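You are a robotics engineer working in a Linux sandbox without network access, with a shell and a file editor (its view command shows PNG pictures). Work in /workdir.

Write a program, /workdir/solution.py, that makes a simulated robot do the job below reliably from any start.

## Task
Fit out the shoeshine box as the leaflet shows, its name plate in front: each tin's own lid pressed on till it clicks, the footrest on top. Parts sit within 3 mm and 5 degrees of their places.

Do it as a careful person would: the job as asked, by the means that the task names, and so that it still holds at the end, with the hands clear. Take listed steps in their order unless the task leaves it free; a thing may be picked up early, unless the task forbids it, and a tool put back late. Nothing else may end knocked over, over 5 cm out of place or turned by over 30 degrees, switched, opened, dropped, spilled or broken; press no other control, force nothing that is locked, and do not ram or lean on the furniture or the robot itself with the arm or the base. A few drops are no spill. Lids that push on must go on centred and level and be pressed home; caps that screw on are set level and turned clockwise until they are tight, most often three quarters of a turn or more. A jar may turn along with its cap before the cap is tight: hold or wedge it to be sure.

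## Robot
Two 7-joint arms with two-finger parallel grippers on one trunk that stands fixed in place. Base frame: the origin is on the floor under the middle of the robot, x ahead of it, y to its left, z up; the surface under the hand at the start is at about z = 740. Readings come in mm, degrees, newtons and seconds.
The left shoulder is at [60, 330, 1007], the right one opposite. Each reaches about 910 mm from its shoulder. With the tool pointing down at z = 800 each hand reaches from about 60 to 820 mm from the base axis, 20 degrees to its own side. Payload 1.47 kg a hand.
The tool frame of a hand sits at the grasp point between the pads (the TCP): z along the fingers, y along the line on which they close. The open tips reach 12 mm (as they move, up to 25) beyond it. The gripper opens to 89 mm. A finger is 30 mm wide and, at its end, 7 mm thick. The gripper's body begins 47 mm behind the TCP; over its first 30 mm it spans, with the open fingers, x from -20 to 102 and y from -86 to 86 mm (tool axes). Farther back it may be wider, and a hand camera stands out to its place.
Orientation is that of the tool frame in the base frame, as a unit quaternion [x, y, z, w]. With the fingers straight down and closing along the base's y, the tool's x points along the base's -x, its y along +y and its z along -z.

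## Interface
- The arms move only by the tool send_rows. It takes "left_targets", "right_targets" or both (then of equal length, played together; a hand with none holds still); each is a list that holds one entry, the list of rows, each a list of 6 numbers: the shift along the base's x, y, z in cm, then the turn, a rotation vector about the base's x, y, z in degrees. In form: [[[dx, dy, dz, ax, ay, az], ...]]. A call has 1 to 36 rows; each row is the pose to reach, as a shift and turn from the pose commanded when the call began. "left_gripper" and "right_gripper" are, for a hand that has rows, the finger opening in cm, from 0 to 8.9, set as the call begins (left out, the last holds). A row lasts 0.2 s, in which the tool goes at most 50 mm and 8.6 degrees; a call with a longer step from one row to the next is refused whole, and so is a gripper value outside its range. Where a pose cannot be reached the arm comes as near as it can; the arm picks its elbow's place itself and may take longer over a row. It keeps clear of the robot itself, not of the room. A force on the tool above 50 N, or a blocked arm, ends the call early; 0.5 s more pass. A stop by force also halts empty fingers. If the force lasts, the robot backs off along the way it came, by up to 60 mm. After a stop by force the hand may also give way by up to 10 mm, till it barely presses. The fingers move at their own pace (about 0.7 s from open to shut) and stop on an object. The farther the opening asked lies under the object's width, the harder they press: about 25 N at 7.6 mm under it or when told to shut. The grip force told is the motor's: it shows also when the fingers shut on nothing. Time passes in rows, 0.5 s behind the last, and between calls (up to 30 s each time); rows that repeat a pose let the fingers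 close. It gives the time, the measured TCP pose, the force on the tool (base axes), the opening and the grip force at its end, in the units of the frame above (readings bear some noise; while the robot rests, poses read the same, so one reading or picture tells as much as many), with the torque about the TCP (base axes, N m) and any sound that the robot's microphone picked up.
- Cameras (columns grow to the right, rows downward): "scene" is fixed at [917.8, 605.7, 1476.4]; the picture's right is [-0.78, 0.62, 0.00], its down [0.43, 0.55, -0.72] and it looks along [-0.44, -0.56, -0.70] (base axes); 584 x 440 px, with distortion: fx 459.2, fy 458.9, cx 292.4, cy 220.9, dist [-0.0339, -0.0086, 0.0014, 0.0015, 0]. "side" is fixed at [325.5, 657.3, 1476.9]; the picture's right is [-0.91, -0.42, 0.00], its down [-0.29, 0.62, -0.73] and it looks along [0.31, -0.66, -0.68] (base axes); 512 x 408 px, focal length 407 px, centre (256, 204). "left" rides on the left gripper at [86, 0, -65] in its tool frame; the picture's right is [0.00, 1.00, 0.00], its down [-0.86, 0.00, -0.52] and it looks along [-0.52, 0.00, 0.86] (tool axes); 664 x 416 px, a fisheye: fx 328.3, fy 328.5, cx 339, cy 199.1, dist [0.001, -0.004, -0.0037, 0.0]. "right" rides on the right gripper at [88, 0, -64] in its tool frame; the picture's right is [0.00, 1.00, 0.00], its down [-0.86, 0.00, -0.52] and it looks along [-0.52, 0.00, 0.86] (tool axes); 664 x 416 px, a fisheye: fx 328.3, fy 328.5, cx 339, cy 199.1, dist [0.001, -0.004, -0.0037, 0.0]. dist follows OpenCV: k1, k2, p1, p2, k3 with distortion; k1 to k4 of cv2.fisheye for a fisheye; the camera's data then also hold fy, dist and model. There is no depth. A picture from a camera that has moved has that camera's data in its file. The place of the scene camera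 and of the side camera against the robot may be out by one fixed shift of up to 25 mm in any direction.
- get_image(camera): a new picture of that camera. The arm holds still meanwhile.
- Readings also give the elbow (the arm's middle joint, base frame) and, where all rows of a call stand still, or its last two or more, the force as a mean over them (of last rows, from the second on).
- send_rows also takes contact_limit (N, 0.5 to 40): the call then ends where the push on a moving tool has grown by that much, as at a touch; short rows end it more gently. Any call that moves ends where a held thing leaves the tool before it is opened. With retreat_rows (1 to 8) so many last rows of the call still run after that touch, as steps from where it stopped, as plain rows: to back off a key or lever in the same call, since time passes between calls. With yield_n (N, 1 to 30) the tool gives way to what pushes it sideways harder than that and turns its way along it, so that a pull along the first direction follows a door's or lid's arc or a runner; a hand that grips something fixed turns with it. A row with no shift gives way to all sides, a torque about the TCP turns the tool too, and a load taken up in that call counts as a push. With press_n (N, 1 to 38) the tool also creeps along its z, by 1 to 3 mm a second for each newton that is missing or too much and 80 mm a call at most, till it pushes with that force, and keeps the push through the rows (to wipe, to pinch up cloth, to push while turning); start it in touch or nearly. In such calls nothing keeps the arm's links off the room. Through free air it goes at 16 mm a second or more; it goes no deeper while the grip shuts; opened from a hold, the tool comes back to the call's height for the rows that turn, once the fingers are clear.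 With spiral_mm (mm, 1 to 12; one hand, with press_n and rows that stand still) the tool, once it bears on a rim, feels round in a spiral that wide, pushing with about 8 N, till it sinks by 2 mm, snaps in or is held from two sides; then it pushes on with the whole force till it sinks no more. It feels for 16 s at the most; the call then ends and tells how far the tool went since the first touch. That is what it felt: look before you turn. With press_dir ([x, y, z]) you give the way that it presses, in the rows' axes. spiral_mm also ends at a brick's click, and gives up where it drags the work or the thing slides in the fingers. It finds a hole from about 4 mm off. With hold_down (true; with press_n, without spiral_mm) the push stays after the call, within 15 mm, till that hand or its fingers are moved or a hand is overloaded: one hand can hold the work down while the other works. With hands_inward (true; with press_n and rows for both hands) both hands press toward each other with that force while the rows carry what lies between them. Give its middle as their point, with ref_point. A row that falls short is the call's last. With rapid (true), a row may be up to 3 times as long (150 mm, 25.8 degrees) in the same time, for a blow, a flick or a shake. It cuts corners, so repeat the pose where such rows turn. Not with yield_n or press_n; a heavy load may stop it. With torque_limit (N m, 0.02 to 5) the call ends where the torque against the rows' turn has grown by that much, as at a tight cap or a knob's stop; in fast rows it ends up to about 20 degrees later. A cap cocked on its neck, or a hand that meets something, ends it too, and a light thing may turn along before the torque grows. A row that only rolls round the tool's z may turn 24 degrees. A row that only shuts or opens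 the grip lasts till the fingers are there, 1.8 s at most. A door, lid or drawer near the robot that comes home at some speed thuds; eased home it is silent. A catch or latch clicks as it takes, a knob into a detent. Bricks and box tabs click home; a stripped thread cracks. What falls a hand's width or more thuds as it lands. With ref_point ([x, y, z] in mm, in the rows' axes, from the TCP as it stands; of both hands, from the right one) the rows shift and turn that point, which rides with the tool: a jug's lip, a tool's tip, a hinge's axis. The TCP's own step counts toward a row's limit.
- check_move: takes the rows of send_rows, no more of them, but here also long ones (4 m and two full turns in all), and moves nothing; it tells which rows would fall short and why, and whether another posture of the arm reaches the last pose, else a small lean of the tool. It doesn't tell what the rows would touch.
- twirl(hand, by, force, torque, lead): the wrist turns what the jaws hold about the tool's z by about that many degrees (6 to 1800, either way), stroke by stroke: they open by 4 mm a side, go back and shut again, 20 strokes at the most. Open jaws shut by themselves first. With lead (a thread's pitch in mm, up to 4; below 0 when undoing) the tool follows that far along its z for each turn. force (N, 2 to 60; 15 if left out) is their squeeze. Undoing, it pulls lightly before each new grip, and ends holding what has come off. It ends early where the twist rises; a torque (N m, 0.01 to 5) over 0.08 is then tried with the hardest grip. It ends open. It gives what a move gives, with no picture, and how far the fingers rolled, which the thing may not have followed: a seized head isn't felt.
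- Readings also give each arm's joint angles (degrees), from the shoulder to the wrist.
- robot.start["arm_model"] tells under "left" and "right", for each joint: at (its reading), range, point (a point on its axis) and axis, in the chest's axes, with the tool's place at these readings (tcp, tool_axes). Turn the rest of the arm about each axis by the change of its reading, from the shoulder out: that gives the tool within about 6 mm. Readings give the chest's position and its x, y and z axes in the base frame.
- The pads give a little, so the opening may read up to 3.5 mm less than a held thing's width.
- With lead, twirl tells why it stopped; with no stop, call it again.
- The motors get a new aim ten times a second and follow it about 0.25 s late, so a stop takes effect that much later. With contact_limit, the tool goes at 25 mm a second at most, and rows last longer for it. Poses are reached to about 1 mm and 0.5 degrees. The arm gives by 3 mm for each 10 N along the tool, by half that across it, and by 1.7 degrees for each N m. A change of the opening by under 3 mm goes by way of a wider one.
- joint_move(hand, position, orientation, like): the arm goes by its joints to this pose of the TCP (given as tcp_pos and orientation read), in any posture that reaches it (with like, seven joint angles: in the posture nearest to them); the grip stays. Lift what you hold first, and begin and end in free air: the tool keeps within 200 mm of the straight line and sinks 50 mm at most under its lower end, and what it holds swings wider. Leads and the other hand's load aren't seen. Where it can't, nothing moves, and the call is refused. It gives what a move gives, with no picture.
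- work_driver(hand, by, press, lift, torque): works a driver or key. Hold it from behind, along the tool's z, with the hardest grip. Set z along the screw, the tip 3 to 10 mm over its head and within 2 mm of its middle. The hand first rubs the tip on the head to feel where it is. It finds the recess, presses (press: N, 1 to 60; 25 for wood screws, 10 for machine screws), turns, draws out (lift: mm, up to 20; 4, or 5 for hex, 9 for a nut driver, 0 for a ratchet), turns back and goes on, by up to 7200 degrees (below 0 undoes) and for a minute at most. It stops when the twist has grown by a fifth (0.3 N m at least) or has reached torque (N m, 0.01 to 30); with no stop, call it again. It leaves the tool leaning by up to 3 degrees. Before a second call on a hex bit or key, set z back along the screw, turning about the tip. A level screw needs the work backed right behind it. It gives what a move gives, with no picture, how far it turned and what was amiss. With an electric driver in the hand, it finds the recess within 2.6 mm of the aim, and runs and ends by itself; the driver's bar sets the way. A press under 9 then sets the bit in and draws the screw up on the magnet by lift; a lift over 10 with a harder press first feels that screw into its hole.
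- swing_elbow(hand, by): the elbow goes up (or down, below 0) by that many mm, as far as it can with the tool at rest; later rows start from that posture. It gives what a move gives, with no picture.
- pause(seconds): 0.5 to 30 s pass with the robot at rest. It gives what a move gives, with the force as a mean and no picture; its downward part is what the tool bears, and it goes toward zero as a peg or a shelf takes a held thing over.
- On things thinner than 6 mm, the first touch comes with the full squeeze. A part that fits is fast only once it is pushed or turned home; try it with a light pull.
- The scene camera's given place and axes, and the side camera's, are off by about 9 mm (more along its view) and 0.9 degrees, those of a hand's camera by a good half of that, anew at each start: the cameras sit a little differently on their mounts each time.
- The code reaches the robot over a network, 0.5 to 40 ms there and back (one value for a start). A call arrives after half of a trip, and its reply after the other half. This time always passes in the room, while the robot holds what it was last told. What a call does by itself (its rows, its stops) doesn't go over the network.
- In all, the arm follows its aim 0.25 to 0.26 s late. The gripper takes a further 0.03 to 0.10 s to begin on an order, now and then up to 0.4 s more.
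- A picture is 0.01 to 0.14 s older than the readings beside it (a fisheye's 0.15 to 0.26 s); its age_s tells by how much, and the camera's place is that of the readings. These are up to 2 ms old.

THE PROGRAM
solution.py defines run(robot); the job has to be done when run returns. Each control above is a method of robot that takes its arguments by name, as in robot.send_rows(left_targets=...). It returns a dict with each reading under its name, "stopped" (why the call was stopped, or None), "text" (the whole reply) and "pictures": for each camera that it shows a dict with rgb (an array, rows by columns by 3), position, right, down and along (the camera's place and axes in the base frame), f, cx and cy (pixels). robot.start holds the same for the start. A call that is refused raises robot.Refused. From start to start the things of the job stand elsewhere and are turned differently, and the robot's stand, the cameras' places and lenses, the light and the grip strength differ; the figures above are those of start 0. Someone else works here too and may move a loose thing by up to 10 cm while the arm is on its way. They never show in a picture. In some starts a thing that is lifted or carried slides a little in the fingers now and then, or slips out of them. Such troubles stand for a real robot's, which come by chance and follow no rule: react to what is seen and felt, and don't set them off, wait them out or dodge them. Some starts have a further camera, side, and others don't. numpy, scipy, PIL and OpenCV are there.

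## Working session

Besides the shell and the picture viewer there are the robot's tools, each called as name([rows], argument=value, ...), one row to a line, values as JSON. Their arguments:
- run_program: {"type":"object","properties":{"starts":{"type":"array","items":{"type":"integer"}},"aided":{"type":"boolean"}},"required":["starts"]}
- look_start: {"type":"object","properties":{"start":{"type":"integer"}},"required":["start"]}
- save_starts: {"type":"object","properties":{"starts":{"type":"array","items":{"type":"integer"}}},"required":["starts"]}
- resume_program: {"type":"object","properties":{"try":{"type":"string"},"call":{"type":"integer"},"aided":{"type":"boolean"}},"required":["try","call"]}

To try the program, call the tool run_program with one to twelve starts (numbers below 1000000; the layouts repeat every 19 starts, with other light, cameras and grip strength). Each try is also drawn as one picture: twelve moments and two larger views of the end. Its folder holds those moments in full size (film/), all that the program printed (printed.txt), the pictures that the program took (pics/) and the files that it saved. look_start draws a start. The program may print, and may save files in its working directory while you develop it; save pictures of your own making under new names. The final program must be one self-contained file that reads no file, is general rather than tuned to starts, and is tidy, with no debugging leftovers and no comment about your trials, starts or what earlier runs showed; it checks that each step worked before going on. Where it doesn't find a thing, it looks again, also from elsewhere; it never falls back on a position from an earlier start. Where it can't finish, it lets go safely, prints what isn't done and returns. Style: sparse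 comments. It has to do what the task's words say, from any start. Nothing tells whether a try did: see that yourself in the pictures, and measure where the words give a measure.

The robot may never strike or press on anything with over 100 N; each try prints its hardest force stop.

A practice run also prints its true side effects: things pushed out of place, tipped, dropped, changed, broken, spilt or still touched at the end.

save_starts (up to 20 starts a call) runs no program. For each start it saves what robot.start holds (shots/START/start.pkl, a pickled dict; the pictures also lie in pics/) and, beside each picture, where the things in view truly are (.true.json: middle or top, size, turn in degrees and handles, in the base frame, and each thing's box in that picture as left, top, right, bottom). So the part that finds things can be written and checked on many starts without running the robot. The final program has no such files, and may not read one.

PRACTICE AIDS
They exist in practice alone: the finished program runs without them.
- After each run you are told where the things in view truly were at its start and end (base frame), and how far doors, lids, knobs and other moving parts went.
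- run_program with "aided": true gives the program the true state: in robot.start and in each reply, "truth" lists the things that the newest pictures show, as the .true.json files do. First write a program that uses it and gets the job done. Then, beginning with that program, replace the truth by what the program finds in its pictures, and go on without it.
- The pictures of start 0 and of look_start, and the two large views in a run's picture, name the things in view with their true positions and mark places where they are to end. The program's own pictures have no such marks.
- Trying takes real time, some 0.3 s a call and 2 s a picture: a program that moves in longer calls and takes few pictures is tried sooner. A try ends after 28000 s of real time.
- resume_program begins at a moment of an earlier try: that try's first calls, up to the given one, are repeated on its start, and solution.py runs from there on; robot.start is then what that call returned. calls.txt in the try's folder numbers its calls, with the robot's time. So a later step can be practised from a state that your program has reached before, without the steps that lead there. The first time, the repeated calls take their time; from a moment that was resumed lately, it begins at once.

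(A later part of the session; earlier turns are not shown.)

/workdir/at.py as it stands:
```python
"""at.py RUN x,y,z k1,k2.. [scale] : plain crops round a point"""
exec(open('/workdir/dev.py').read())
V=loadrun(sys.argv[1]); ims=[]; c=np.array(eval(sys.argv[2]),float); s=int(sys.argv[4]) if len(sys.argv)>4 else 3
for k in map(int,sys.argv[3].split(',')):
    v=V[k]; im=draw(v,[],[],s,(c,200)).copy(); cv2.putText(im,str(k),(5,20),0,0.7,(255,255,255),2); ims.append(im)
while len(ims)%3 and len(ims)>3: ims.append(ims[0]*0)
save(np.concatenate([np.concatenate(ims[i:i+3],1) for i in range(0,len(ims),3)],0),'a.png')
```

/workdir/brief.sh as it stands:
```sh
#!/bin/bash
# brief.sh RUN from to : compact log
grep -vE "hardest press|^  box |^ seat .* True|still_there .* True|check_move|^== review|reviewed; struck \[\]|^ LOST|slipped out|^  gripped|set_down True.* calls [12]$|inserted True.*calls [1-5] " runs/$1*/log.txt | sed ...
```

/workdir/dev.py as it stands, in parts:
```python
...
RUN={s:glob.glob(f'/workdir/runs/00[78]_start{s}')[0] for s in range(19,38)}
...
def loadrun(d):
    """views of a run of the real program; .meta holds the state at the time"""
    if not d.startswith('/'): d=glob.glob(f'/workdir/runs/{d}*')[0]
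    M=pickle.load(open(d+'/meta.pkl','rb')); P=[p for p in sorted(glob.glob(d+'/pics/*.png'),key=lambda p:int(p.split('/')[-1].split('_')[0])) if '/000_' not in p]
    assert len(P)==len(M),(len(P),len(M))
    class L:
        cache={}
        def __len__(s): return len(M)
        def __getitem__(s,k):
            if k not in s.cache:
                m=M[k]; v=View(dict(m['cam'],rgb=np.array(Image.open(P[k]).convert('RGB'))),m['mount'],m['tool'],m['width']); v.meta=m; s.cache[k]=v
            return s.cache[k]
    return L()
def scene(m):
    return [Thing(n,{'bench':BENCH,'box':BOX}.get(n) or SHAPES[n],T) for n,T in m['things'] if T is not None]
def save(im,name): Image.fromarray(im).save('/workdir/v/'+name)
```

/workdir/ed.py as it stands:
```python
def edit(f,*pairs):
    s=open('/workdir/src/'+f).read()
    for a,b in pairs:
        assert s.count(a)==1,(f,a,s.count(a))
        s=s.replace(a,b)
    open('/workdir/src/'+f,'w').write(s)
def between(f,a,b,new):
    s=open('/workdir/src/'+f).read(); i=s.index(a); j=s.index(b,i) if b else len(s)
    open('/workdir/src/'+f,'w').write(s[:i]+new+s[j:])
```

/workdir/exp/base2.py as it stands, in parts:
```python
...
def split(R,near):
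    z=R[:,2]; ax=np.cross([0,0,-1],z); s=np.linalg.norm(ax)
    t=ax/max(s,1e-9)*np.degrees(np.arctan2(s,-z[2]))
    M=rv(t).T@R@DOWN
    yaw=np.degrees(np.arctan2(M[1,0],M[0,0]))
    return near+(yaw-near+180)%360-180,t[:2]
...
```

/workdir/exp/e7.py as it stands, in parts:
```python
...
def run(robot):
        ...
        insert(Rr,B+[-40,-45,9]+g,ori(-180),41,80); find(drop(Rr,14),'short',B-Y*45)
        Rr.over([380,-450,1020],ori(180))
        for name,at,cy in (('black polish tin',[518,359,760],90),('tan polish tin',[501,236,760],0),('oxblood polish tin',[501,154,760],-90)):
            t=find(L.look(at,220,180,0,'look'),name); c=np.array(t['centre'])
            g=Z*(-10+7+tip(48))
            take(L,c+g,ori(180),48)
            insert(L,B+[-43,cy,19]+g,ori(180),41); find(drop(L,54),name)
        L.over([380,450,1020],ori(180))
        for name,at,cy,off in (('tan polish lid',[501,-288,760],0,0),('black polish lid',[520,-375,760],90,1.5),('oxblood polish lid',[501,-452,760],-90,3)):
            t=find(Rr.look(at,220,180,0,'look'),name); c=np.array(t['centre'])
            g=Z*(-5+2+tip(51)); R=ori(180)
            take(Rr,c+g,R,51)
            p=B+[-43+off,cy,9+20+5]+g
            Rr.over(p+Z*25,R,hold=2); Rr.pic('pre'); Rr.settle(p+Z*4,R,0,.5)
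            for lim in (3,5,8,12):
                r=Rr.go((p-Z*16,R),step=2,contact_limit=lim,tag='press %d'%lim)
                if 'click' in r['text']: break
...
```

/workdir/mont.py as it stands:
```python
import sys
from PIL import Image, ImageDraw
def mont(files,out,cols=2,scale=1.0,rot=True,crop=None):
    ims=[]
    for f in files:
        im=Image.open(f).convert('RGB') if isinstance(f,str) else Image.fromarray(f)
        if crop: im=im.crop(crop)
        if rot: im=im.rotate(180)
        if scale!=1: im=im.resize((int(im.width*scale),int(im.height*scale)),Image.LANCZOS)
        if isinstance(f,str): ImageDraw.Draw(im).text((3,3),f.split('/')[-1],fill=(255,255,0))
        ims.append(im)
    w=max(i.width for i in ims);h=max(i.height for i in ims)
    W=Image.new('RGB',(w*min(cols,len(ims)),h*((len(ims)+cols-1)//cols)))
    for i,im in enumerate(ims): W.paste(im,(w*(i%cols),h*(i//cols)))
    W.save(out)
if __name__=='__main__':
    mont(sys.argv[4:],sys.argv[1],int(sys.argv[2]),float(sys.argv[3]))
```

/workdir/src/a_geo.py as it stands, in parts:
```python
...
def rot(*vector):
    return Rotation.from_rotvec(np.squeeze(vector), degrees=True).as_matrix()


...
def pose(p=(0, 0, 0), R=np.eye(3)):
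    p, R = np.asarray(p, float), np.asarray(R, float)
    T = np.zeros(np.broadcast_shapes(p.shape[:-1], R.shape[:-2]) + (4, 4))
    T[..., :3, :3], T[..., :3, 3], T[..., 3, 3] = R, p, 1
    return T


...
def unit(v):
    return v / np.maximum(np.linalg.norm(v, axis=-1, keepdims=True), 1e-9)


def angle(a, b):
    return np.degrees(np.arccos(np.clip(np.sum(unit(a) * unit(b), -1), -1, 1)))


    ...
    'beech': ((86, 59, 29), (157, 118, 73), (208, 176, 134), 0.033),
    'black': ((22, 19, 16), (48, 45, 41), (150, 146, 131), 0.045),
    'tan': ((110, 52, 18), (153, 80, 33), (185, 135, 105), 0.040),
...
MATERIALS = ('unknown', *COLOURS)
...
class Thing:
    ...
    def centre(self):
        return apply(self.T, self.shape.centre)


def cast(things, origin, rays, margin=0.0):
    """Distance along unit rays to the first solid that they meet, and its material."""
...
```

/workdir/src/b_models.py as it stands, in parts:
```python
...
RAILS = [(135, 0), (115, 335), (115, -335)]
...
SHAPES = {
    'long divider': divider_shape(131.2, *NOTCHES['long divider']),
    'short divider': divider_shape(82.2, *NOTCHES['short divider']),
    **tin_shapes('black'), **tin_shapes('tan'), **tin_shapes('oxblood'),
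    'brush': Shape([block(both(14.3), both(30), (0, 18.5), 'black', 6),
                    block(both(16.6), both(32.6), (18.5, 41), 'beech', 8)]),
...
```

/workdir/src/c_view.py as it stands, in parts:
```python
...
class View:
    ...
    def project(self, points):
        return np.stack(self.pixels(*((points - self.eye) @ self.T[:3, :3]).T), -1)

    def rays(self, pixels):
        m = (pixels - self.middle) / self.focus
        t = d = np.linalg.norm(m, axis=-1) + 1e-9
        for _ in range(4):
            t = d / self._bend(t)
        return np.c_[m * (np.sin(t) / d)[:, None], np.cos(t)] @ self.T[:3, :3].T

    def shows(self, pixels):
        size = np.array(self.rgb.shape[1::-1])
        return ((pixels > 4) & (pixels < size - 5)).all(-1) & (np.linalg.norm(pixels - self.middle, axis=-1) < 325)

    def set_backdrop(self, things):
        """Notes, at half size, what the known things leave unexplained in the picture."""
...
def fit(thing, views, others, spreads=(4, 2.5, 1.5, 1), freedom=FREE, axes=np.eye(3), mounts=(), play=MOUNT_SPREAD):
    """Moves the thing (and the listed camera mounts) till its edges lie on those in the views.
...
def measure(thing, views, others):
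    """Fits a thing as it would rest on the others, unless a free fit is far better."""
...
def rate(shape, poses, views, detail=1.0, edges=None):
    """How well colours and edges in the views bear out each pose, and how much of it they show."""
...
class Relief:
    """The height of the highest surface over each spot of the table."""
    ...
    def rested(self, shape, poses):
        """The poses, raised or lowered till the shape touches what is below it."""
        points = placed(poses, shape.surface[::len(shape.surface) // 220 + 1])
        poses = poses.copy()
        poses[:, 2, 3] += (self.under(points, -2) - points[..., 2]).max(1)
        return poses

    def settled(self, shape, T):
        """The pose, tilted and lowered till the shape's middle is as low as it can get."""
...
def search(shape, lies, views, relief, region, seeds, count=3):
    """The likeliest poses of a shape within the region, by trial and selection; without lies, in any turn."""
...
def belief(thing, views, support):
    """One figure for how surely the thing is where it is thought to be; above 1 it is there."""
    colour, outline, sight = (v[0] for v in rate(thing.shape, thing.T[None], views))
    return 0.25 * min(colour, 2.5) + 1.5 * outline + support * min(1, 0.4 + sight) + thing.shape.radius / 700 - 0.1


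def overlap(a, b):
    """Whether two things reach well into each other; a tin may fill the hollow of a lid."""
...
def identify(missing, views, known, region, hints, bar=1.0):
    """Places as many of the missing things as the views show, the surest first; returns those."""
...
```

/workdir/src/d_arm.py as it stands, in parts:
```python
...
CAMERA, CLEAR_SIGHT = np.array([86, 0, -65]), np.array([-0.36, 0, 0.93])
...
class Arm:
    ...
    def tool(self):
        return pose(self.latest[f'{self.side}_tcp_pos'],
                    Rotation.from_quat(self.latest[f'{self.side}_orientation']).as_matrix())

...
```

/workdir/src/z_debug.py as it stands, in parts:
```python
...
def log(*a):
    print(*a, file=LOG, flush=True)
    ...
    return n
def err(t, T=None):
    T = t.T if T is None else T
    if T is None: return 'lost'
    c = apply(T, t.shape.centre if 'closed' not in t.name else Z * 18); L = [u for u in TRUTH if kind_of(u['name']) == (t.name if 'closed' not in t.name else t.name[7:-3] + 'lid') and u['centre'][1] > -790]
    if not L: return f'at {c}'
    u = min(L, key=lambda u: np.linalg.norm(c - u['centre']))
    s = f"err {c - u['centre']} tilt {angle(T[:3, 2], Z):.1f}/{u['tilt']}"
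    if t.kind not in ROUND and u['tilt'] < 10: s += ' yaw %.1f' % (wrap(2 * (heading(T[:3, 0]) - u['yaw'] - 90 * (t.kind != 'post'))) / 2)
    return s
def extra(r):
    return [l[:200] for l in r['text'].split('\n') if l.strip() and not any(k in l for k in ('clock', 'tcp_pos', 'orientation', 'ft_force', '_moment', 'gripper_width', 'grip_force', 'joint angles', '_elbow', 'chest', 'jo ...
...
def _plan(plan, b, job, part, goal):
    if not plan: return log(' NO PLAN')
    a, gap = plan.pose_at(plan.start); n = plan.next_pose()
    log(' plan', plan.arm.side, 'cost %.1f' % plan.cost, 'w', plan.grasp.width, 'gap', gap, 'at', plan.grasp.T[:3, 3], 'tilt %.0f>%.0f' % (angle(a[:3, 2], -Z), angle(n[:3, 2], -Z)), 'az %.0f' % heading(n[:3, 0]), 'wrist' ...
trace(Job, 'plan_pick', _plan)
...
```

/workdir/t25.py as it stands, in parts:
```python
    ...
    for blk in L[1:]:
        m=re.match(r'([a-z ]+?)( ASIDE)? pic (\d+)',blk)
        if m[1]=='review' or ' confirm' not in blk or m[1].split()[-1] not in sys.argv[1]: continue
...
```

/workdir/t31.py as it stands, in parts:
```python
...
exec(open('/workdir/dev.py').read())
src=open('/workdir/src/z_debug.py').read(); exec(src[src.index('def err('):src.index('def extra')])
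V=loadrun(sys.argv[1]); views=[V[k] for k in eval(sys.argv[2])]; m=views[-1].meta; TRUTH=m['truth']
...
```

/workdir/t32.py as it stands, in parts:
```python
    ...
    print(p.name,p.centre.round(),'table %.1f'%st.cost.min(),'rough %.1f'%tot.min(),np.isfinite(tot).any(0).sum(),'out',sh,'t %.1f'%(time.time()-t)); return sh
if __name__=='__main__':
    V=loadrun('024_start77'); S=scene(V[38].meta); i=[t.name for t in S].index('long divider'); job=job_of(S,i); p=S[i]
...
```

View /workdir/v/a.png

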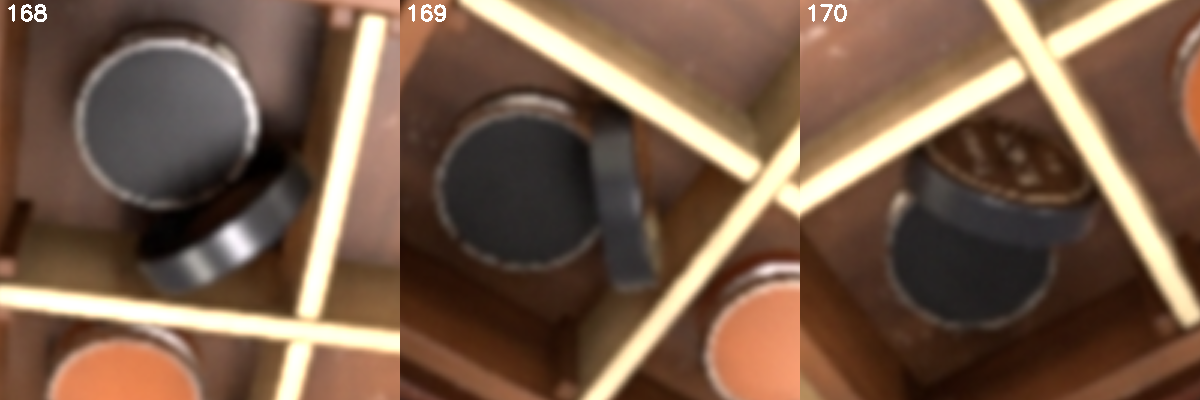

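```bash
cd /workdir && cat > /tmp/t3.py <<'E'
exec(open('/workdir/dev.py').read())
src=open('/workdir/src/z_debug.py').read(); exec(src[src.index('def err('):src.index('def extra')])
V=loadrun('025_start83'); views=[V[k] for k in (168,169,170)]; m=views[-1].meta; TRUTH=m['truth']; S=scene(m)
for v in views: v.set_backdrop(S)
u=[u for u in TRUTH if 'black polish lid' in u['name']][0]
best=[]
for az in range(0,360,10):
    R=rot(0,0,az)@rot(u['tilt'],0,0); p=Thing('black lid',SHAPES['black lid'],pose(np.array(u['centre'])-R@Z*5,R))
    s=fit(p,views,S,(3,2,1.5,1)); best.append((s,az,p))
s,az,p=max(best,key=lambda b:b[0]); print(s,az,err(p),belief(p,views,s),np.ravel(rate(p.shape,p.T[None],views)),[o.name for o in S if overlap(p,o)])
R=Relief(S); print('rested',R.rested(p.shape,p.T[None])[0][:3,3]-p.T[:3,3]); T=R.settled(p.shape,p.T); print('settled',err(p,T))
print(measure(p,views,S),err(p))
E
OMP_NUM_THREADS=1 python3 /tmp/t3.py; ./brief.sh 025_start84 18 110 150
```

```text
0.5920945070893976 40 err [-0.48 -1.35  0.45] tilt 84.5/85 1.0531694990468885 [0.39 0.28 2.88] []
rested [ 0.    0.   -1.06]
settled err [-0.48 -1.35 -0.67] tilt 88.9/85
0.45222079033804824 err [-0.91 -1.17 -0.67] tilt 88.9/85
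 c True b 1.58 s 0.80 err [-0.2 0.8 -0. ] tilt 0.0/0 yaw -0.0
 plan right cost 4.0 w 6 tilt 26>24 az 90 goal
 STAGED long divider [636. -35. 862.]
 found long divider 1.82 [632. -36. 799.] err [-0.3 -0.1 0.1] tilt 9.8/10
== long divider pic 35
 c True b 1.85 s 0.85 err [-0.2 -0.5 0.4] tilt 10.0/10
 plan right cost 0.3 w 6 tilt 2>12 az 90 goal
 hold prior err [ 0. 0.2 -0.4] tilt 0.2/0 yaw -0.0 pic 39
== long divider pic 40
== short divider pic 43
 c True b 1.61 s 0.81 err [-0.1 0.5 -0. ] tilt 0.0/0 yaw 0.1
 plan right cost 1.1 w 6 tilt 5>0 az 0 goal
 STAGED short divider [678. -44. 856.]
 found short divider 1.47 [666. -46. 796.] err [0.2 0.2 0.3] tilt 0.2/0 yaw 0.1
== short divider pic 56
 c True b 1.47 s 0.57 err [0.1 0.1 0.6] tilt 0.3/0 yaw 0.0
 plan right cost 0.4 w 6 tilt 0>0 az 0 goal
 hold prior err [ 0.6 0.5 -0.4] tilt 0.1/0 yaw 0.1 pic 60
== short divider pic 61
== short divider pic 64
 c True b 1.53 s 0.72 err [-0.3 1. -0. ] tilt 0.0/0 yaw 0.1
 plan left cost 1.3 w 6 tilt 5>0 az 0 goal
 STAGED short divider [648. 36. 856.]
 found short divider 1.76 [649. 38. 817.] err [-0.8 1.1 0.4] tilt 1.3/1 yaw -0.4
== short divider pic 77
 c True b 1.76 s 0.82 err [-0.5 1. 0.4] tilt 1.3/1 yaw -0.4
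 plan left cost 0.5 w 6 tilt 1>0 az 0 goal
 hold prior err [ 1. -0. 9.5] tilt 0.4/3 yaw -0.1 pic 81
 inserted False [ 1.5 -1.1 47.2] calls 64 from call 246
 TROUBLE the short divider does not go into its place call 311 pic 81
 hold prior err [2.8 8.9 8.9] tilt 45.4/46 | fit 0.67 err [-1.3 -0.3 -0.1] tilt 46.0/46 taken pic 83
 handed over
 hold prior err [-1.3 0.3 -0.2] tilt 90.2/90 pic 84
 set_down True [-0.2 0. 0.4] calls 3
== short divider pic 91
 c True b 2.11 s 0.73 err [-0.5 0.2 0. ] tilt 90.0/90
 plan right cost 7.8 w 40 tilt 0>45 az -0 Meeting
 hold prior err [ 0.5 -0.4 -0. ] tilt 45.3/45 | fit 0.83 err [-0.9 -0.1 -0.3] tilt 45.3/45 pic 96
 handed over
 hold prior err [ 0.4 -0.2 -0. ] tilt 0.3/0 yaw -0.3 pic 97
 inserted False [-6.5 1.5 44.1] calls 64 from call 384
 TROUBLE the short divider does not go into its place call 449 pic 97
 hold prior err [ 0.7 -0.1 0.8] tilt 44.7/45 | fit 0.73 err [-0.7 -0.1 0.8] tilt 44.7/45 pic 99
 handed over
 hold prior err [-0.2 -0. 0.5] tilt 89.9/90 pic 100
== short divider pic 107
 c True b 2.14 s 0.75 err [-0.8 0.4 0. ] tilt 90.0/90
 plan right cost 7.8 w 40 tilt 0>45 az -0 Meeting
 hold prior err [-0.2 -0.3 -0.8] tilt 45.4/45 | fit 0.77 err [-0.8 -0.6 -0.4] tilt 45.4/45 pic 112
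 handed over
 hold prior err [-0. -0.3 -0.3] tilt 0.5/1 yaw -0.5 pic 113
 inserted False [ 6.9 -0.3 42.4] calls 64 from call 517
 TROUBLE the short divider does not go into its place call 582 pic 113
 hold prior err [0.5 3.3 3.5] tilt 44.7/45 | fit 0.66 err [-0.7 0.1 0.3] tilt 44.9/45 taken pic 115
 handed over
 hold prior err [-0.6 -0.4 -0.8] tilt 89.7/90 pic 116
 seat long divider False s 0.54 0.55 off [2.4 0.2] err [-6.6 0.6 -0. ] tilt 0.0/0 yaw 0.5
 reviewed; struck ['long divider']
== long divider pic 123
 seat long divider False s 0.49 0.57 off [2.4 0.2] err [-6.6 0.7 -0. ] tilt 0.0/0 yaw 0.5
 easiest ('right', 'cost 0.0', 'tilt 0', array([ 661. , -100.7, 821.3])) of 3
 pushed False [-0.1 0.1 -8.1] calls 2
 easiest ('left', 'cost 0.0', 'tilt 0', array([665. , 69.8, 821.3])) of 6
 pushed False [ 0. -0.2 -8. ] calls 2
 PRESS long divider False
 c True b 1.51 s 0.61 err [-0.4 0.8 0.4] tilt 0.4/0 yaw 0.4
 plan right cost 0.2 w 6 tilt 0>0 az 89 goal
 hold prior err [-0.4 -0.1 0.2] tilt 0.4/1 yaw 0.5 pic 127
 inserted False [ 0.1 4.1 30.4] calls 64 from call 657
 TROUBLE the long divider does not go into its place call 722 pic 127
 hold prior err [-0.8 4.6 -4.7] tilt 44.9/45 | fit 0.55 err [-0.3 0.2 -0.2] tilt 45.0/45 taken pic 129
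 handed over
 hold prior err [ 1.8 -2.9 -11.6] tilt 90.1/90 pic 130
 set_down False [ 0.5 0.1 47.3] calls 7
 seat short divider False s 0.10 0.10 off [1.5 0. ] err [ 314.4 -128.2 -33. ] tilt 0.0/90
 reviewed; struck ['short divider']
== long divider pic 140
 c False b 0.19 s 0.12 err [ -2.7 39. -50. ] tilt 90.1/90
 found long divider 1.81 [368. 20. 793.] err [-0.4 1.2 0.4] tilt 89.4/90
== long divider pic 146
 c True b 1.87 s 0.49 err [-0.4 1.3 0.4] tilt 87.1/90
 plan right cost 8.4 w 40 tilt 23>45 az -0 Meeting
 TROUBLE the fingers met something beside the long divider call 792 pic 149
== long divider pic 150
 c True b 1.79 s 0.49 err [-0.9 0.7 -0.3] tilt 85.8/90
 plan left cost 8.4 w 40 tilt 23>45 az 0 Meeting
 TROUBLE the fingers missed the long divider call 809 pic 153
== long divider pic 154
 c True b 1.97 s 0.57 err [-0. 0.9 0.2] tilt 87.5/90
 plan right cost 8.3 w 40 tilt 23>45 az -0 Meeting
 TROUBLE the fingers met something beside the long divider call 823 pic 157
== long divider pic 158
 c True b 1.83 s 0.50 err [-0.7 0.5 -0.4] tilt 86.2/90
```

```bash
cd /workdir && grep -n "seat long divider" runs/025_start84/log.txt | head -12 | cut -c1-150; n=$(grep -n "STAGED black tin" runs/025_start84/log.txt | head -1 | cut -d: -f1); tail -n +$n runs/025_start84/log.txt | grep -E "^==|STAGED|TROUBLE|HOPELESS|DRAG|LIFTCLEAR|MISSING|found|NO PLAN|struck \['|confirm False|PRESS|set_down False" | grep -v "== review" | sed -E 's/ call [0-9]+ t [0-9]+//; s/ +/ /g; s/ box \[.*//' | cut -c1-120 | uniq | head -150 | paste -sd'|' | fold -w 4000
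```

```text
40: seat long divider True support 0.80 0.80 off [0.6 0.1] err [-0.2 -0.4 -0. ] tilt 0.0/0 yaw 0.1
53: seat long divider True support 0.80 0.80 off [0.4 0. ] err [-0.1  0.5 -0. ] tilt 0.0/0 yaw 0.0
77: seat long divider True support 0.77 0.80 off [0.5 0.1] err [-0.   1.5 -0. ] tilt 0.0/0 yaw 0.0
95: seat long divider True support 0.56 0.57 off [0.8 1. ] err [-6.2  1.4 -0. ] tilt 0.0/0 yaw 0.4
116: seat long divider True support 0.55 0.55 off [2.4 0.2] err [-6.5  0.4 -0. ] tilt 0.0/0 yaw -0.5
137: seat long divider False support 0.54 0.55 off [2.4 0.2] err [-6.6  0.6 -0. ] tilt 0.0/0 yaw 0.5
141: seat long divider False support 0.49 0.57 off [2.4 0.2] err [-6.6  0.7 -0. ] tilt 0.0/0 yaw 0.5
194: seat long divider True support 0.78 0.78 off [0.9 0.1] err [-0.3  0.5 -0. ] tilt 0.0/0 yaw -0.3
226: seat long divider True support 0.78 0.78 off [0.2 0. ] err [-0.3  0.1 -0. ] tilt 0.0/0 yaw -0.3
267: seat long divider True support 0.80 0.82 off [0.1 0. ] err [-0.2 -0.4 -0. ] tilt 0.0/0 yaw -0.4
286: seat long divider True support 0.80 0.81 off [0.3 0. ] err [-0.1 -0.5 -0. ] tilt 0.0/0 yaw -0.3
319: seat long divider True support 0.81 0.82 off [0.6 0. ] err [-0.8 -0.5 -0. ] tilt 0.0/0 yaw -0.3
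 STAGED black tin [643. 69. 824.]| TROUBLE the black tin slipped out of the fingers call 939 pic 184| found black tin 1.74 [643. 69. 767.] err [-0.4 0.4 0.2] tilt 0.0/0|== black tin pic 194| NO PLAN| LIFTCLEAR black tin True| found black tin 1.78 [344. 172. 750.] err [-0.1 1.1 0.2] tilt 0.0/0|== black tin pic 201|== black tin pic 206|== tan tin pic 209| STAGED tan tin [647. -7. 824.]| TROUBLE the tan tin slipped out of the fingers call 1028 pic 212| MISSING tan tin| found tan tin 0.67 [ 245. -430. 761.] err [-374.2 -391.2 -19.6] tilt 139.3/90| MISSING tan tin| HOPELESS the tan tin is nowhere to be seen pic 250 call 1113| reviewed; struck ['tan tin']|== oxblood tin pic 257| STAGED oxblood tin [ 600. -138. 814.]| TROUBLE the oxblood tin slipped out of the fingers call 1147 pic 260| found oxblood tin 1.34 [ 641. -101. 767.] err [-1.6 -0.6 0.1] tilt 180.0/180| reviewed; struck ['tan tin']|== oxblood tin pic 270| NO PLAN| LIFTCLEAR oxblood tin False| DRAG oxblood tin True [-15.5 -12.7 0. ]|== oxblood tin pic 273|== oxblood tin pic 280| TROUBLE the oxblood tin slipped out of the fingers call 1238 pic 283| found oxblood tin 1.86 [442. 29. 750.] err [-0.5 0. 0.2] tilt 0.0/0| reviewed; struck ['tan tin']|== oxblood tin pic 293|== oxblood tin pic 298|== black lid pic 301| STAGED black lid [650. 42. 821.]| TROUBLE the black lid slipped out of the fingers call 1300 pic 304| found black lid 1.29 [641. 49. 775.] err [-0.6 0.2 0.4] tilt 27.4/31| reviewed; struck ['tan tin']|== black lid pic 314| NO PLAN| LIFTCLEAR black lid False| DRAG black lid True [-16.2 7.8 0. ]|== black lid pic 317| NO PLAN| LIFTCLEAR black lid False| DRAG black lid True [-6. 8. 0.]|== black lid ASIDE pic 320| NO PLAN| LIFTCLEAR black lid False| DRAG black lid False [0. 0. 0.]| HOPELESS there is no way to take hold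 of the black lid pic 322 call 1350| reviewed; struck ['black tin', 'tan tin']|== black tin pic 329|== tan lid pic 332| NO PLAN| STAGED tan lid [ 657. -325. 797.]| TROUBLE the tan lid slipped out of the fingers call 1385 pic 335| found tan lid 2.12 [ 661. -321. 754.] err [-0.6 0.1 -0. ] tilt 0.0/0| reviewed; struck ['tan tin']|== tan lid pic 345| NO PLAN| LIFTCLEAR tan lid True| found tan lid 2.13 [ 659. -322. 754.] err [ 0. 0.3 -0. ] tilt 0.0/0|== tan lid pic 352| NO PLAN| LIFTCLEAR tan lid True| found tan lid 2.13 [ 629. -330. 754.] err [-0.3 -0.1 -0. ] tilt 0.0/0|== tan lid pic 359| NO PLAN| LIFTCLEAR tan lid True| found tan lid 2.12 [ 594. -369. 754.] err [-0.7 0.1 -0. ] tilt 0.0/0|== tan lid pic 366| NO PLAN| LIFTCLEAR tan lid True| found tan lid 2.13 [ 594. -368. 754.] err [-0.7 0.4 -0. ] tilt 0.0/0|== tan lid pic 373| NO PLAN| LIFTCLEAR tan lid True| found tan lid 2.14 [ 367. -318. 745.] err [-0.1 0.5 0. ] tilt 0.0/0|== tan lid pic 380| NO PLAN| LIFTCLEAR tan lid True| found tan lid 2.13 [ 397. -323. 745.] err [0. 0.3 0. ] tilt 0.0/0|== tan lid pic 387| NO PLAN| LIFTCLEAR tan lid True| found tan lid 2.12 [ 595. -370. 754.] err [-0.2 0.3 -0. ] tilt 0.0/0|== tan lid pic 394| NO PLAN| LIFTCLEAR tan lid True| found tan lid 2.10 [ 431. -158. 745.] err [-0.3 -0.3 0. ] tilt 0.0/0|== tan lid pic 401| NO PLAN| LIFTCLEAR tan lid True| found tan lid 2.14 [ 595. -369. 754.] err [-0.7 -0.1 -0. ] tilt 0.0/0|== tan lid pic 408| NO PLAN| LIFTCLEAR tan lid True| found tan lid 2.11 [ 630. -330. 754.] err [-1.1 -0.1 -0. ] tilt 0.0/0|== tan lid pic 415| NO PLAN| LIFTCLEAR tan lid True| found tan lid 2.07 [ 429. -305. 745.] err [-0.9 0.3 0. ] tilt 0.0/0|== tan lid pic 422| NO PLAN| LIFTCLEAR tan lid True| found tan lid 2.09 [ 439. -179. 745.] err [-1. 0.4 0. ] tilt 0.0/0|== tan lid pic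 429| NO PLAN| LIFTCLEAR tan lid True| found tan lid 2.13 [ 629. -330. 754.] err [-0.3 0.6 -0. ] tilt 0.0/0| HOPELESS the tan lid will not go into its place pic 435 call 1696|== oxblood lid pic 436| STAGED oxblood lid [ 607. -119. 822.]| TROUBLE the oxblood lid slipped out of the fingers call 1713 pic 439| found oxblood lid 2.08 [ 602. -118. 794.] err [-0.7 0.1 -0.5] tilt 30.5/31| reviewed; st
ruck ['tan tin', 'tan lid']|== oxblood lid pic 449|== oxblood lid pic 454| PRESS oxblood lid True|== closed oxblood tin pic 457|== brush pic 460| STAGED brush [703. -94. 843.]| TROUBLE the brush slipped out of the fingers call 1793 pic 463| MISSING brush| found brush 0.92 [ 701. -101. 790.] err [-0.9 -3.3 -0.4] tilt 82.0/90| MISSING brush| found brush 0.60 [ 690. -105. 777.] err [-12.5 -7.5 -12.5] tilt 0.0/90| MISSING brush| HOPELESS the brush is nowhere to be seen pic 504 call 1886| reviewed; struck ['tan tin', 'tan lid', 'brush']|== dauber pic 511| STAGED dauber [702. 96. 832.]| TROUBLE the dauber slipped out of the fingers call 1918 pic 514| found dauber 1.44 [707. 57. 773.] err [-1. 0.5 -0.6] tilt 97.3/97| reviewed; struck ['black tin', 'tan tin', 'tan lid', 'brush']|== black tin pic 524| NO PLAN| LIFTCLEAR black tin False| DRAG black tin True [ 4. -0.6 0. ]|== black tin pic 527| NO PLAN| LIFTCLEAR black tin False| DRAG black tin False [0. 0. 0.]| HOPELESS there is no way to take hold of the black tin pic 529 call 1954|== dauber pic 530| NO PLAN| LIFTCLEAR dauber True| found dauber 1.40 [646. 357. 765.] err [-0.4 1.1 -0.6] tilt 97.3/97|== dauber pic 537
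```

```bash
cd /workdir && OMP_NUM_THREADS=1 python3 at.py 025_start84 625,-32,781 213,214,215; cp v/a.png v/a1.png; OMP_NUM_THREADS=1 python3 at.py 025_start84 702,-98,790 464,465,466;  cp v/a.png v/a2.png; OMP_NUM_THREADS=1 python3 at.py 025_start84 630,60,775 314,317,320; python3 -c "
from PIL import Image; import numpy as np
Image.fromarray(np.concatenate([np.array(Image.open('v/'+f)) for f in ('a1.png','a2.png','a.png')],0)).save('v/a.png')"; OMP_NUM_THREADS=1 python3 t30.py 025_start84 "tan tin" "213,214,215";  OMP_NUM_THREADS=1 python3 t30.py 025_start84 "brush" "464,465,466"
```

```text
lead err [-2.36 -0.43  0.48] tilt 83.7/90 [0.31 0.33 2.99]
   measure 0.62 b 1.11 err [-0.85  0.89 -0.05] tilt 90.0/90 [0.09 0.36 3.  ] []
   closely 0.62 b 1.11 err [-0.85  0.89 -0.05] tilt 90.0/90 [0.09 0.36 3.  ] []
lead err [-8.71 -3.03  0.56] tilt 65.5/90 [0.32 0.13 2.95]
   measure 0.31 b 0.32 err [-7.98 -4.55 -3.27] tilt 35.4/90 [-0.27  0.1   2.87] []
   closely 0.31 b 0.32 err [-7.98 -4.55 -3.27] tilt 35.4/90 [-0.27  0.1   2.87] []
lead err [ 1.23  1.25 -0.02] tilt 99.6/90 [-0.05  0.21  3.  ]
   measure 0.33 b 0.50 err [ 1.69  2.97 -0.09] tilt 100.8/90 [-0.37  0.21  3.  ] []
   closely 0.45 b 0.72 err [-1.51  0.4   1.46] tilt 84.4/90 [-0.72  0.34  3.  ] []
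8.216851472854614
lead err [ -6.87 -11.83   2.35] tilt 75.3/90 [0.26 0.21 3.  ]
   measure 0.27 b 0.39 err [ -7.67 -12.11  -0.44] tilt 82.0/90 [0.24 0.06 3.  ] []
   closely 0.29 b 0.64 err [ -7.19 -10.82   1.07] tilt 76.3/90 [0.25 0.22 2.98] []
lead err [-9.42 -9.61 -7.7 ] tilt 12.7/90 [0.39 0.11 2.87]
   measure 0.30 b 0.42 err [ -9.45  -8.51 -12.5 ] tilt 0.0/90 [0.24 0.07 2.82] []
   closely 0.30 b 0.42 err [ -9.45  -8.51 -12.5 ] tilt 0.0/90 [0.24 0.07 2.82] []
lead err [-11.49 -24.85   2.13] tilt 37.4/90 [0.33 0.11 2.98]
   measure 0.27 b 0.40 err [-10.94 -23.83   2.93] tilt 43.7/90 [0.25 0.07 3.  ] []
   closely 0.27 b 0.40 err [-10.94 -23.83   2.93] tilt 43.7/90 [0.25 0.07 3.  ] []
6.8739988803863525
```

View /workdir/v/a.png

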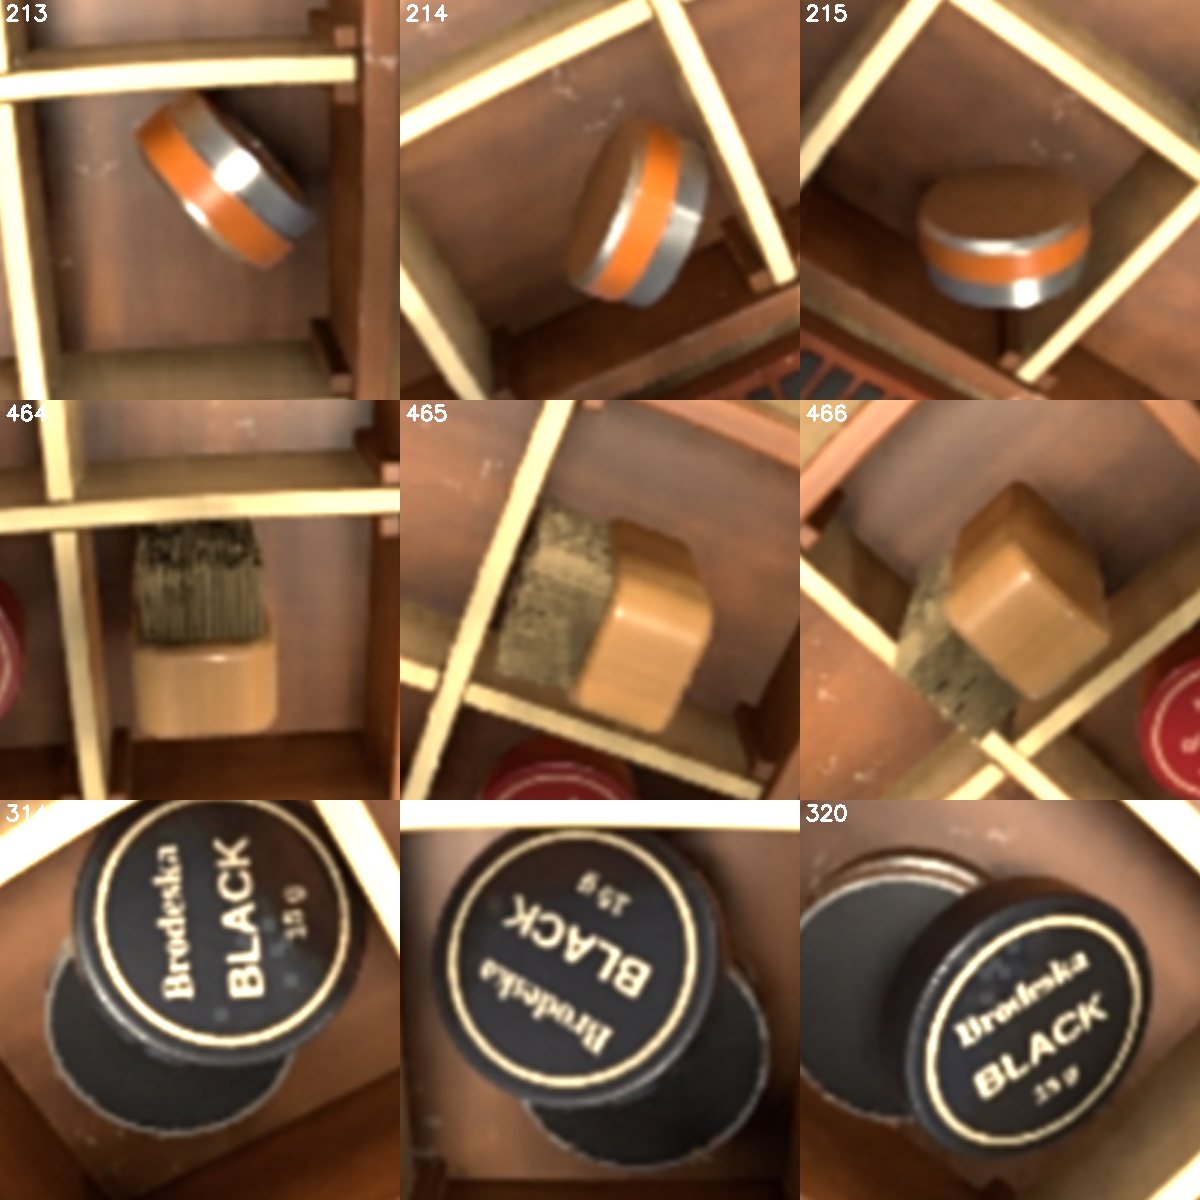

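```bash
cd /workdir && cat > flow.sh <<'E'
#!/bin/bash
# flow.sh RUN "from pattern" lines
n=$(grep -n "$2" runs/$1*/log.txt | head -1 | cut -d: -f1); tail -n +$n runs/$1*/log.txt | grep -E "^==|STAGED|TROUBLE|HOPELESS|DRAG|LIFTCLEAR|MISSING|found|NO PLAN|struck \['|confirm False|PRESS|set_down False|leant|Traceback" | grep -vE "== review|slipped out" | sed -E 's/ call [0-9]+ t [0-9]+//; s/ call [0-9]+//; s/ +/ /g; s/ box \[.*//; s/ yaw .*//; s/the fingers //; s/oxblood/ox/; s/divider/div/; s/ ?\[ ?/[/g; s/\. / /g' | cut -c1-100 | uniq | head -${3:-100} | paste -sd'|'
E
chmod +x flow.sh; ./flow.sh 025_start85 "STAGED long" 130
```

```text
 STAGED long div[756 19 864.]| found long div 1.87[780 19 759.] err[0.9 1.2 -0.9] tilt 68.6/65|== long div pic 35| NO PLAN| LIFTCLEAR long div False| DRAG long div True[14.4 -39.5 0 ]|== long div pic 38| NO PLAN| LIFTCLEAR long div False| DRAG long div False[0 0 0.]| HOPELESS there is no way to take hold of the long div pic 40|== short div pic 41| STAGED short div[669 19 853.]| found short div 1.60[778 60 759.] err[102.8 41.1 -39.8] tilt 111.7/16| reviewed; struck['long div']|== short div pic 54| NO PLAN| LIFTCLEAR short div False| DRAG short div True[30.1 -10.9 0 ]|== short div pic 57| NO PLAN| LIFTCLEAR short div False| DRAG short div False[0 0 0.]| HOPELESS there is no way to take hold of the short div pic 59|== short div pic 60| STAGED short div[680 54 856.]| found short div 1.49[778 60 761.] err[110.4 6.2 -37.5] tilt 110.5/15| reviewed; struck['short div', 'long divider']|== short div pic 73| NO PLAN| LIFTCLEAR short div False| DRAG short div True[29.2 -24.4 0 ]|== short div pic 76| confirm False belief 0.66 support 0.42 err[133.7 13.4 -38 ] tilt 110.9/16| found short div 2.07[643 96 781.] err[0.5 0.7 -0.5] tilt 90.0/90|== short div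 pic 82|== short div pic 89|== black tin pic 92| STAGED black tin[604 118 821.]| found black tin 1.63[642 120 767.] err[1.2 0.5 0.2] tilt 180.0/180| reviewed; struck['short div', 'long divider']|== black tin pic 105| TROUBLE the left arm was held up on its way pic 110|== black tin pic 112| TROUBLE the left arm was held up on its way pic 111|== black tin pic 112| TROUBLE the left arm was held up on its way pic 111|== black tin pic 112| TROUBLE the left arm was held up on its way pic 111|== black tin pic 112| TROUBLE the left arm was held up on its way pic 111|== black tin pic 112| TROUBLE the left arm was held up on its way pic 111|== black tin pic 112| TROUBLE the left arm was held up on its way pic 111|== black tin pic 112| TROUBLE the left arm was held up on its way pic 111|== black tin pic 112| TROUBLE the left arm was held up on its way pic 111|== black tin pic 112|== black tin pic 117|== tan tin pic 120| STAGED tan tin[637 27 823.]| found tan tin 1.46[616 43 774.] err[0.4 0.1 -0.8] tilt 22.1/21| reviewed; struck['short div', 'long divider']|== tan tin pic 133| NO PLAN| LIFTCLEAR tan tin True| found tan tin 2.05[399 262 750.] err[1 0.1 0.1] tilt 0.0/0|== tan tin pic 140| set_down False[-0.5 -0.7 16.1] calls 1| TROUBLE the tan tin does not go into its place pic 144| reviewed; struck['short div', 'long divider']|== tan tin pic 152| set_down False[0.3 0.1 17.8] calls 3| TROUBLE the tan tin does not go into its place pic 156| reviewed; struck['short div', 'long divider']|== tan tin pic 164|== tan tin pic 169| NO PLAN| MISSING tan tin| found tan tin 0.57[651 2 767.] err[-46.1 -113.8 -13.9] tilt 0.0/90| MISSING tan tin| found tan tin 0.52[650 2 767.] err[-47.3 -113.8 -13.9] tilt 0.0/90| MISSING tan tin| HOPELESS the tan tin is nowhere to be seen pic 213| reviewed; struck['tan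 tin', 'short div', 'long divider']|== ox tin pic 220| STAGED ox tin[600 -44 823.]| found ox tin 1.19[693 -41 767.] err[1.1 -0.2 0.1] tilt 180.0/180| reviewed; struck['tan tin', 'short div', 'long divider']|== ox tin pic 233| TROUBLE met something beside the ox tin pic 236|== ox tin pic 237| TROUBLE met something beside the ox tin pic 240|== ox tin pic 241| TROUBLE met something beside the ox tin pic 244|== ox tin pic 245| TROUBLE met something beside the ox tin pic 248|== ox tin pic 249| TROUBLE met something beside the ox tin pic 252|== ox tin pic 253| TROUBLE met something beside the ox tin pic 256|== ox tin pic 257| TROUBLE met something beside the ox tin pic 260|== ox tin pic 261| TROUBLE the right arm was held up on its way pic 266|== ox tin pic 268|== black lid pic 271| STAGED black lid[642 117 822.]| MISSING black lid| found black lid 1.12[676 108 762.] err[-1.6 0.4 -12 ] tilt 180.0/151| reviewed; struck['tan tin', 'short div', 'long divider']|== black lid pic 302| NO PLAN| TROUBLE met something beside the black lid pic 305|== black lid pic 306| NO PLAN| LIFTCLEAR black lid True| found black lid 2.03[627 256 754.] err[0.6 -0.1 -0 ] tilt 180.0/180|== black lid pic 313|== black lid pic 320|== closed black tin pic 325|== tan lid pic 328| NO PLAN| LIFTCLEAR tan lid True| found tan lid 2.06[595 -178 754.] err[-0.8 0.8 -0 ] tilt 0.0/0|== tan lid pic 335| NO PLAN| STAGED tan lid[367 -215 789.]
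```

```bash
cd /workdir && sed -n 22,42p runs/025_start85/log.txt | cut -c1-250; OMP_NUM_THREADS=1 python3 at.py 025_start85 778,15,759 35,36,37,38,39,40 1
```

```text
 STAGED long divider [756.  19. 864.] box [666.  34.]
 TROUBLE the long divider slipped out of the fingers call 77 pic 25
 LOST long divider last fit 0.69 pic 25 call 77
  found long divider 1.87 [780.  19. 759.] err [ 0.9  1.2 -0.9] tilt 68.6/65
== review pic 29 call 83
  box 6 views 0.71 moved [ 0.1 -0.1] err [ 0.4  0.6 -0. ] tilt 0.0/0 yaw 0.0
 reviewed; struck []
== long divider pic 35 call 95 t 366
 confirm True belief 1.91 support 0.63 err [ 1.   0.8 -0.9] tilt 68.6/65
 NO PLAN
  easiest None of 0
  LIFTCLEAR long divider False
  easiest ('right', 'cost 0.0', 'tilt 30', array([794.3, -18.2, 797.5])) of 74
  DRAG long divider True [ 14.4 -39.5   0. ]
== long divider pic 38 call 110 t 391
 confirm True belief 1.05 support 0.27 err [  9.1 -31.2 -16.1] tilt 114.1/67
 NO PLAN
  easiest None of 0
  LIFTCLEAR long divider False
  easiest None of 0
  DRAG long divider False [0. 0. 0.]
```

View /workdir/v/a.png

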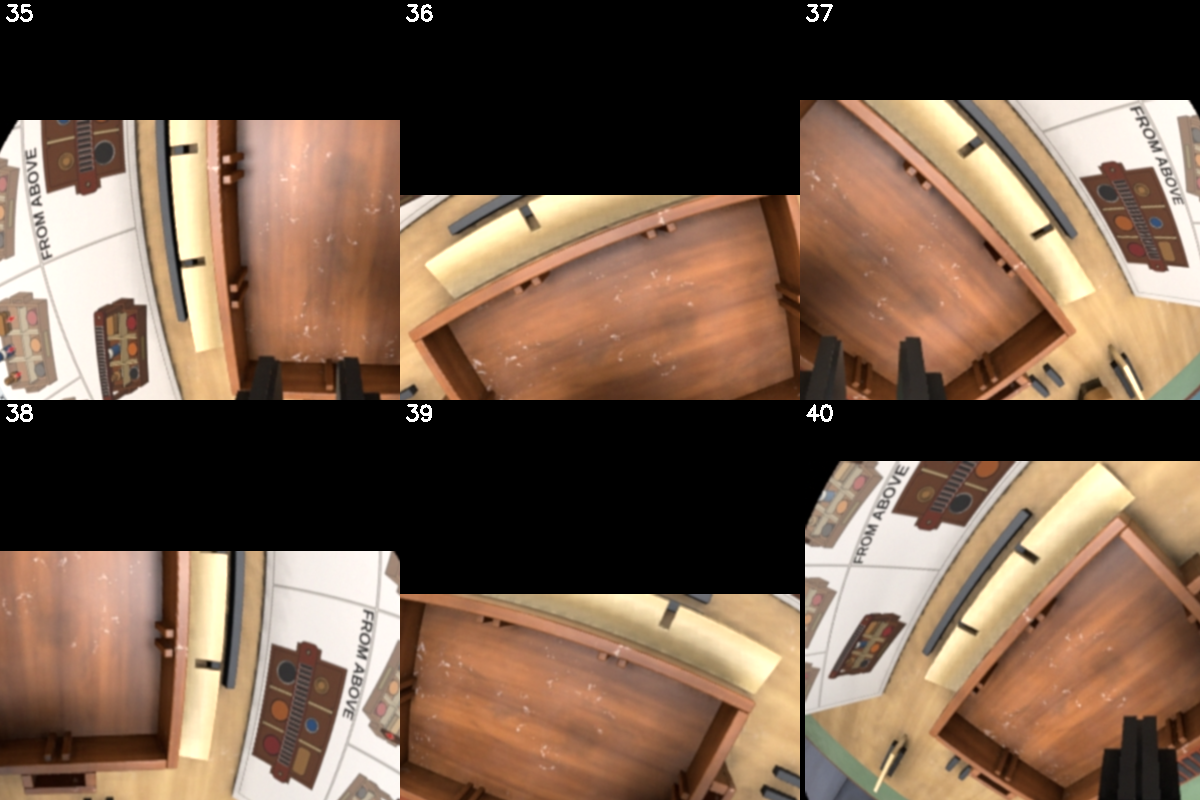

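```bash
cd /workdir
cat > /tmp/t4.py <<'E'
exec(open('/workdir/dev.py').read())
import re
out={'brush':[], 'dauber':[]}; ims=[]
for run in ['023_start70','023_start71','023_start72','023_start73','023_start74','023_start75','024_start76','024_start79','024_start80','024_start81','025_start83','025_start84']:
    V=loadrun(run); L=open(f'/workdir/runs/{run}/log.txt').read().split('\n')
    for name in out:
        ks=[int(re.search(r'pic (\d+)',l).group(1)) for l,n in zip(L,L[1:]) if l.startswith('== '+name) and n.startswith(' confirm True')]
        for k in ks[:2]:
            S=scene(V[k+3].meta); p=[t for t in scene(V[k].meta) if t.name==name][0]; views=[V[k],V[k+1],V[k+2]]; O=[t for t in scene(V[k].meta) if t.name!=name]
            for v in views: v.set_backdrop(O)
            measure(p,views,O); px=[]
            for v in views:
                c=v.project(p.centre[None])[0]; g=np.mgrid[-90:91:2,-90:91:2].reshape(2,-1).T+c; g=g[v.shows(g)]; r=v.rays(g)
                d,m=cast([p],v.eye,r,-1.5); d2,_=cast(O+[v.hand],v.eye,r,2.); ok=(d<d2)&(m==MATERIALS.index('black'))&(cast([p],v.eye,r)[1]==m)
                px.append(v.rgb[g[ok,1].astype(int),g[ok,0].astype(int)]*v.balance)
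            px=np.concatenate(px)
            if len(px)>30:
                o=np.argsort(px.sum(1)); q=[px[o[int(len(o)*a):int(len(o)*b)]].mean(0).round() for a,b in ((0,.2),(.4,.6),(.8,1))]
                print(run,name,len(px),'tilt %.0f'%angle(p.T[:3,2],Z),*q); out[name].append(px)
E
OMP_NUM_THREADS=1 python3 /tmp/t4.py; grep -h "seat .* divider True" runs/02[345]*/log.txt | awk '{print $6}' | sort -n | uniq -c | head -12
```

```text
023_start75 brush 36 tilt 0 [57. 52. 35.] [63. 59. 40.] [70. 67. 47.]
023_start75 dauber 833 tilt 97 [35. 33. 30.] [42. 41. 37.] [55. 53. 49.]
024_start81 brush 2381 tilt 90 [80. 67. 44.] [97. 83. 56.] [115.  98.  67.]
025_start84 dauber 796 tilt 97 [17. 14. 12.] [25. 23. 20.] [32. 30. 27.]
      1 0.55
      1 0.56
      2 0.58
      2 0.59
      1 0.60
      2 0.61
      8 0.62
     10 0.63
     11 0.64
     13 0.65
     14 0.66
     13 0.67
```

```bash
cd /workdir && cat > /tmp/e1.py <<'E'
from ed import *
edit('a_geo.py',("""    'black': ((22,""","""    'bristle': ((40, 35, 22), (90, 78, 52), (165, 145, 100), 0.040),
    'black': ((22,"""))
edit('b_models.py',("(0, 18.5), 'black', 6)","(0, 18.5), 'bristle', 6)"))
E
grep -n "'black': ((22" src/*.py; grep -n "(0, 18.5), 'black'" src/*.py
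cat > t33.py <<'E'
"""t33.py part nparts : benchmark of the first search after each drop"""
exec(open('/workdir/dev.py').read())
import re
src=open('/workdir/src/z_debug.py').read(); exec(src[src.index('def err('):src.index('def extra')])
def cases():
    for d in sorted(glob.glob('/workdir/runs/02[3-9]*')+glob.glob('/workdir/runs/03*')):
        if not glob.glob(d+'/log.txt') or not glob.glob(d+'/meta.pkl'): continue
        L=open(d+'/log.txt').read().split('\n'); bad=False
        for i,l in enumerate(L):
            bad|='HOPELESS' in l and '025_start85' in d
            m=re.match(r' LOST (.*) last fit .* pic (\d+)',l)
            if m and not bad and 'slipped' in L[i-1]: yield d.split('/')[-1],m.group(1),int(m.group(2))
if __name__=='__main__':
  C=list(cases()); hard=len(sys.argv)>3; last=None
  for run,name,k in C[int(sys.argv[1])::int(sys.argv[2])]:
    if hard and f'{run} {name} {k} ' not in open('/workdir/hard.txt').read(): continue
    if run!=last: V=loadrun(run); last=run
    views=[V[k+j] for j in (1,2,3)]; m=views[-1].meta; TRUTH=m['truth']; S=scene(m); V.cache.clear()
    c=[t for t in scene(V[k].meta) if t.name==name]; o=np.array([v.eye for v in views]); d=np.array([v.tool[:3,:3]@unit(CLEAR_SIGHT) for v in views]); c=(o+d*((o[:,2]-749)/-d[:,2])[:,None]).mean(0)
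    p=Thing(name,SHAPES[name]); t=time.time(); f=identify([p],views,S,lambda q:np.linalg.norm((q-c)[:,:2],axis=1)<170,lambda n:[S[0].T@pose((*s,0)) for s in RAILS if 'divider' in n],bar=0.5)
    e=err(p) if f else ''; ok=f and np.linalg.norm(np.fromstring(e[5:e.index(']')],sep=' '))<4
    print('ok ' if ok and p.score>1 else 'WEAK' if ok else 'WRONG' if f and p.score>1 else 'MISS',run,name,k,f and '%.2f'%p.score,e,'t %.0f'%(time.time()-t),flush=True)
E
export OMP_NUM_THREADS=1; (python3 t33.py 0 2 > o1.txt 2>&1 & python3 t33.py 1 2 > o2.txt 2>&1 &) ; sleep 560; cat o1.txt o2.txt | wc -l
```

```text
src/a_geo.py:106:    'black': ((22, 19, 16), (48, 45, 41), (150, 146, 131), 0.045),
src/b_models.py:57:    'brush': Shape([block(both(14.3), both(30), (0, 18.5), 'black', 6),
113
```

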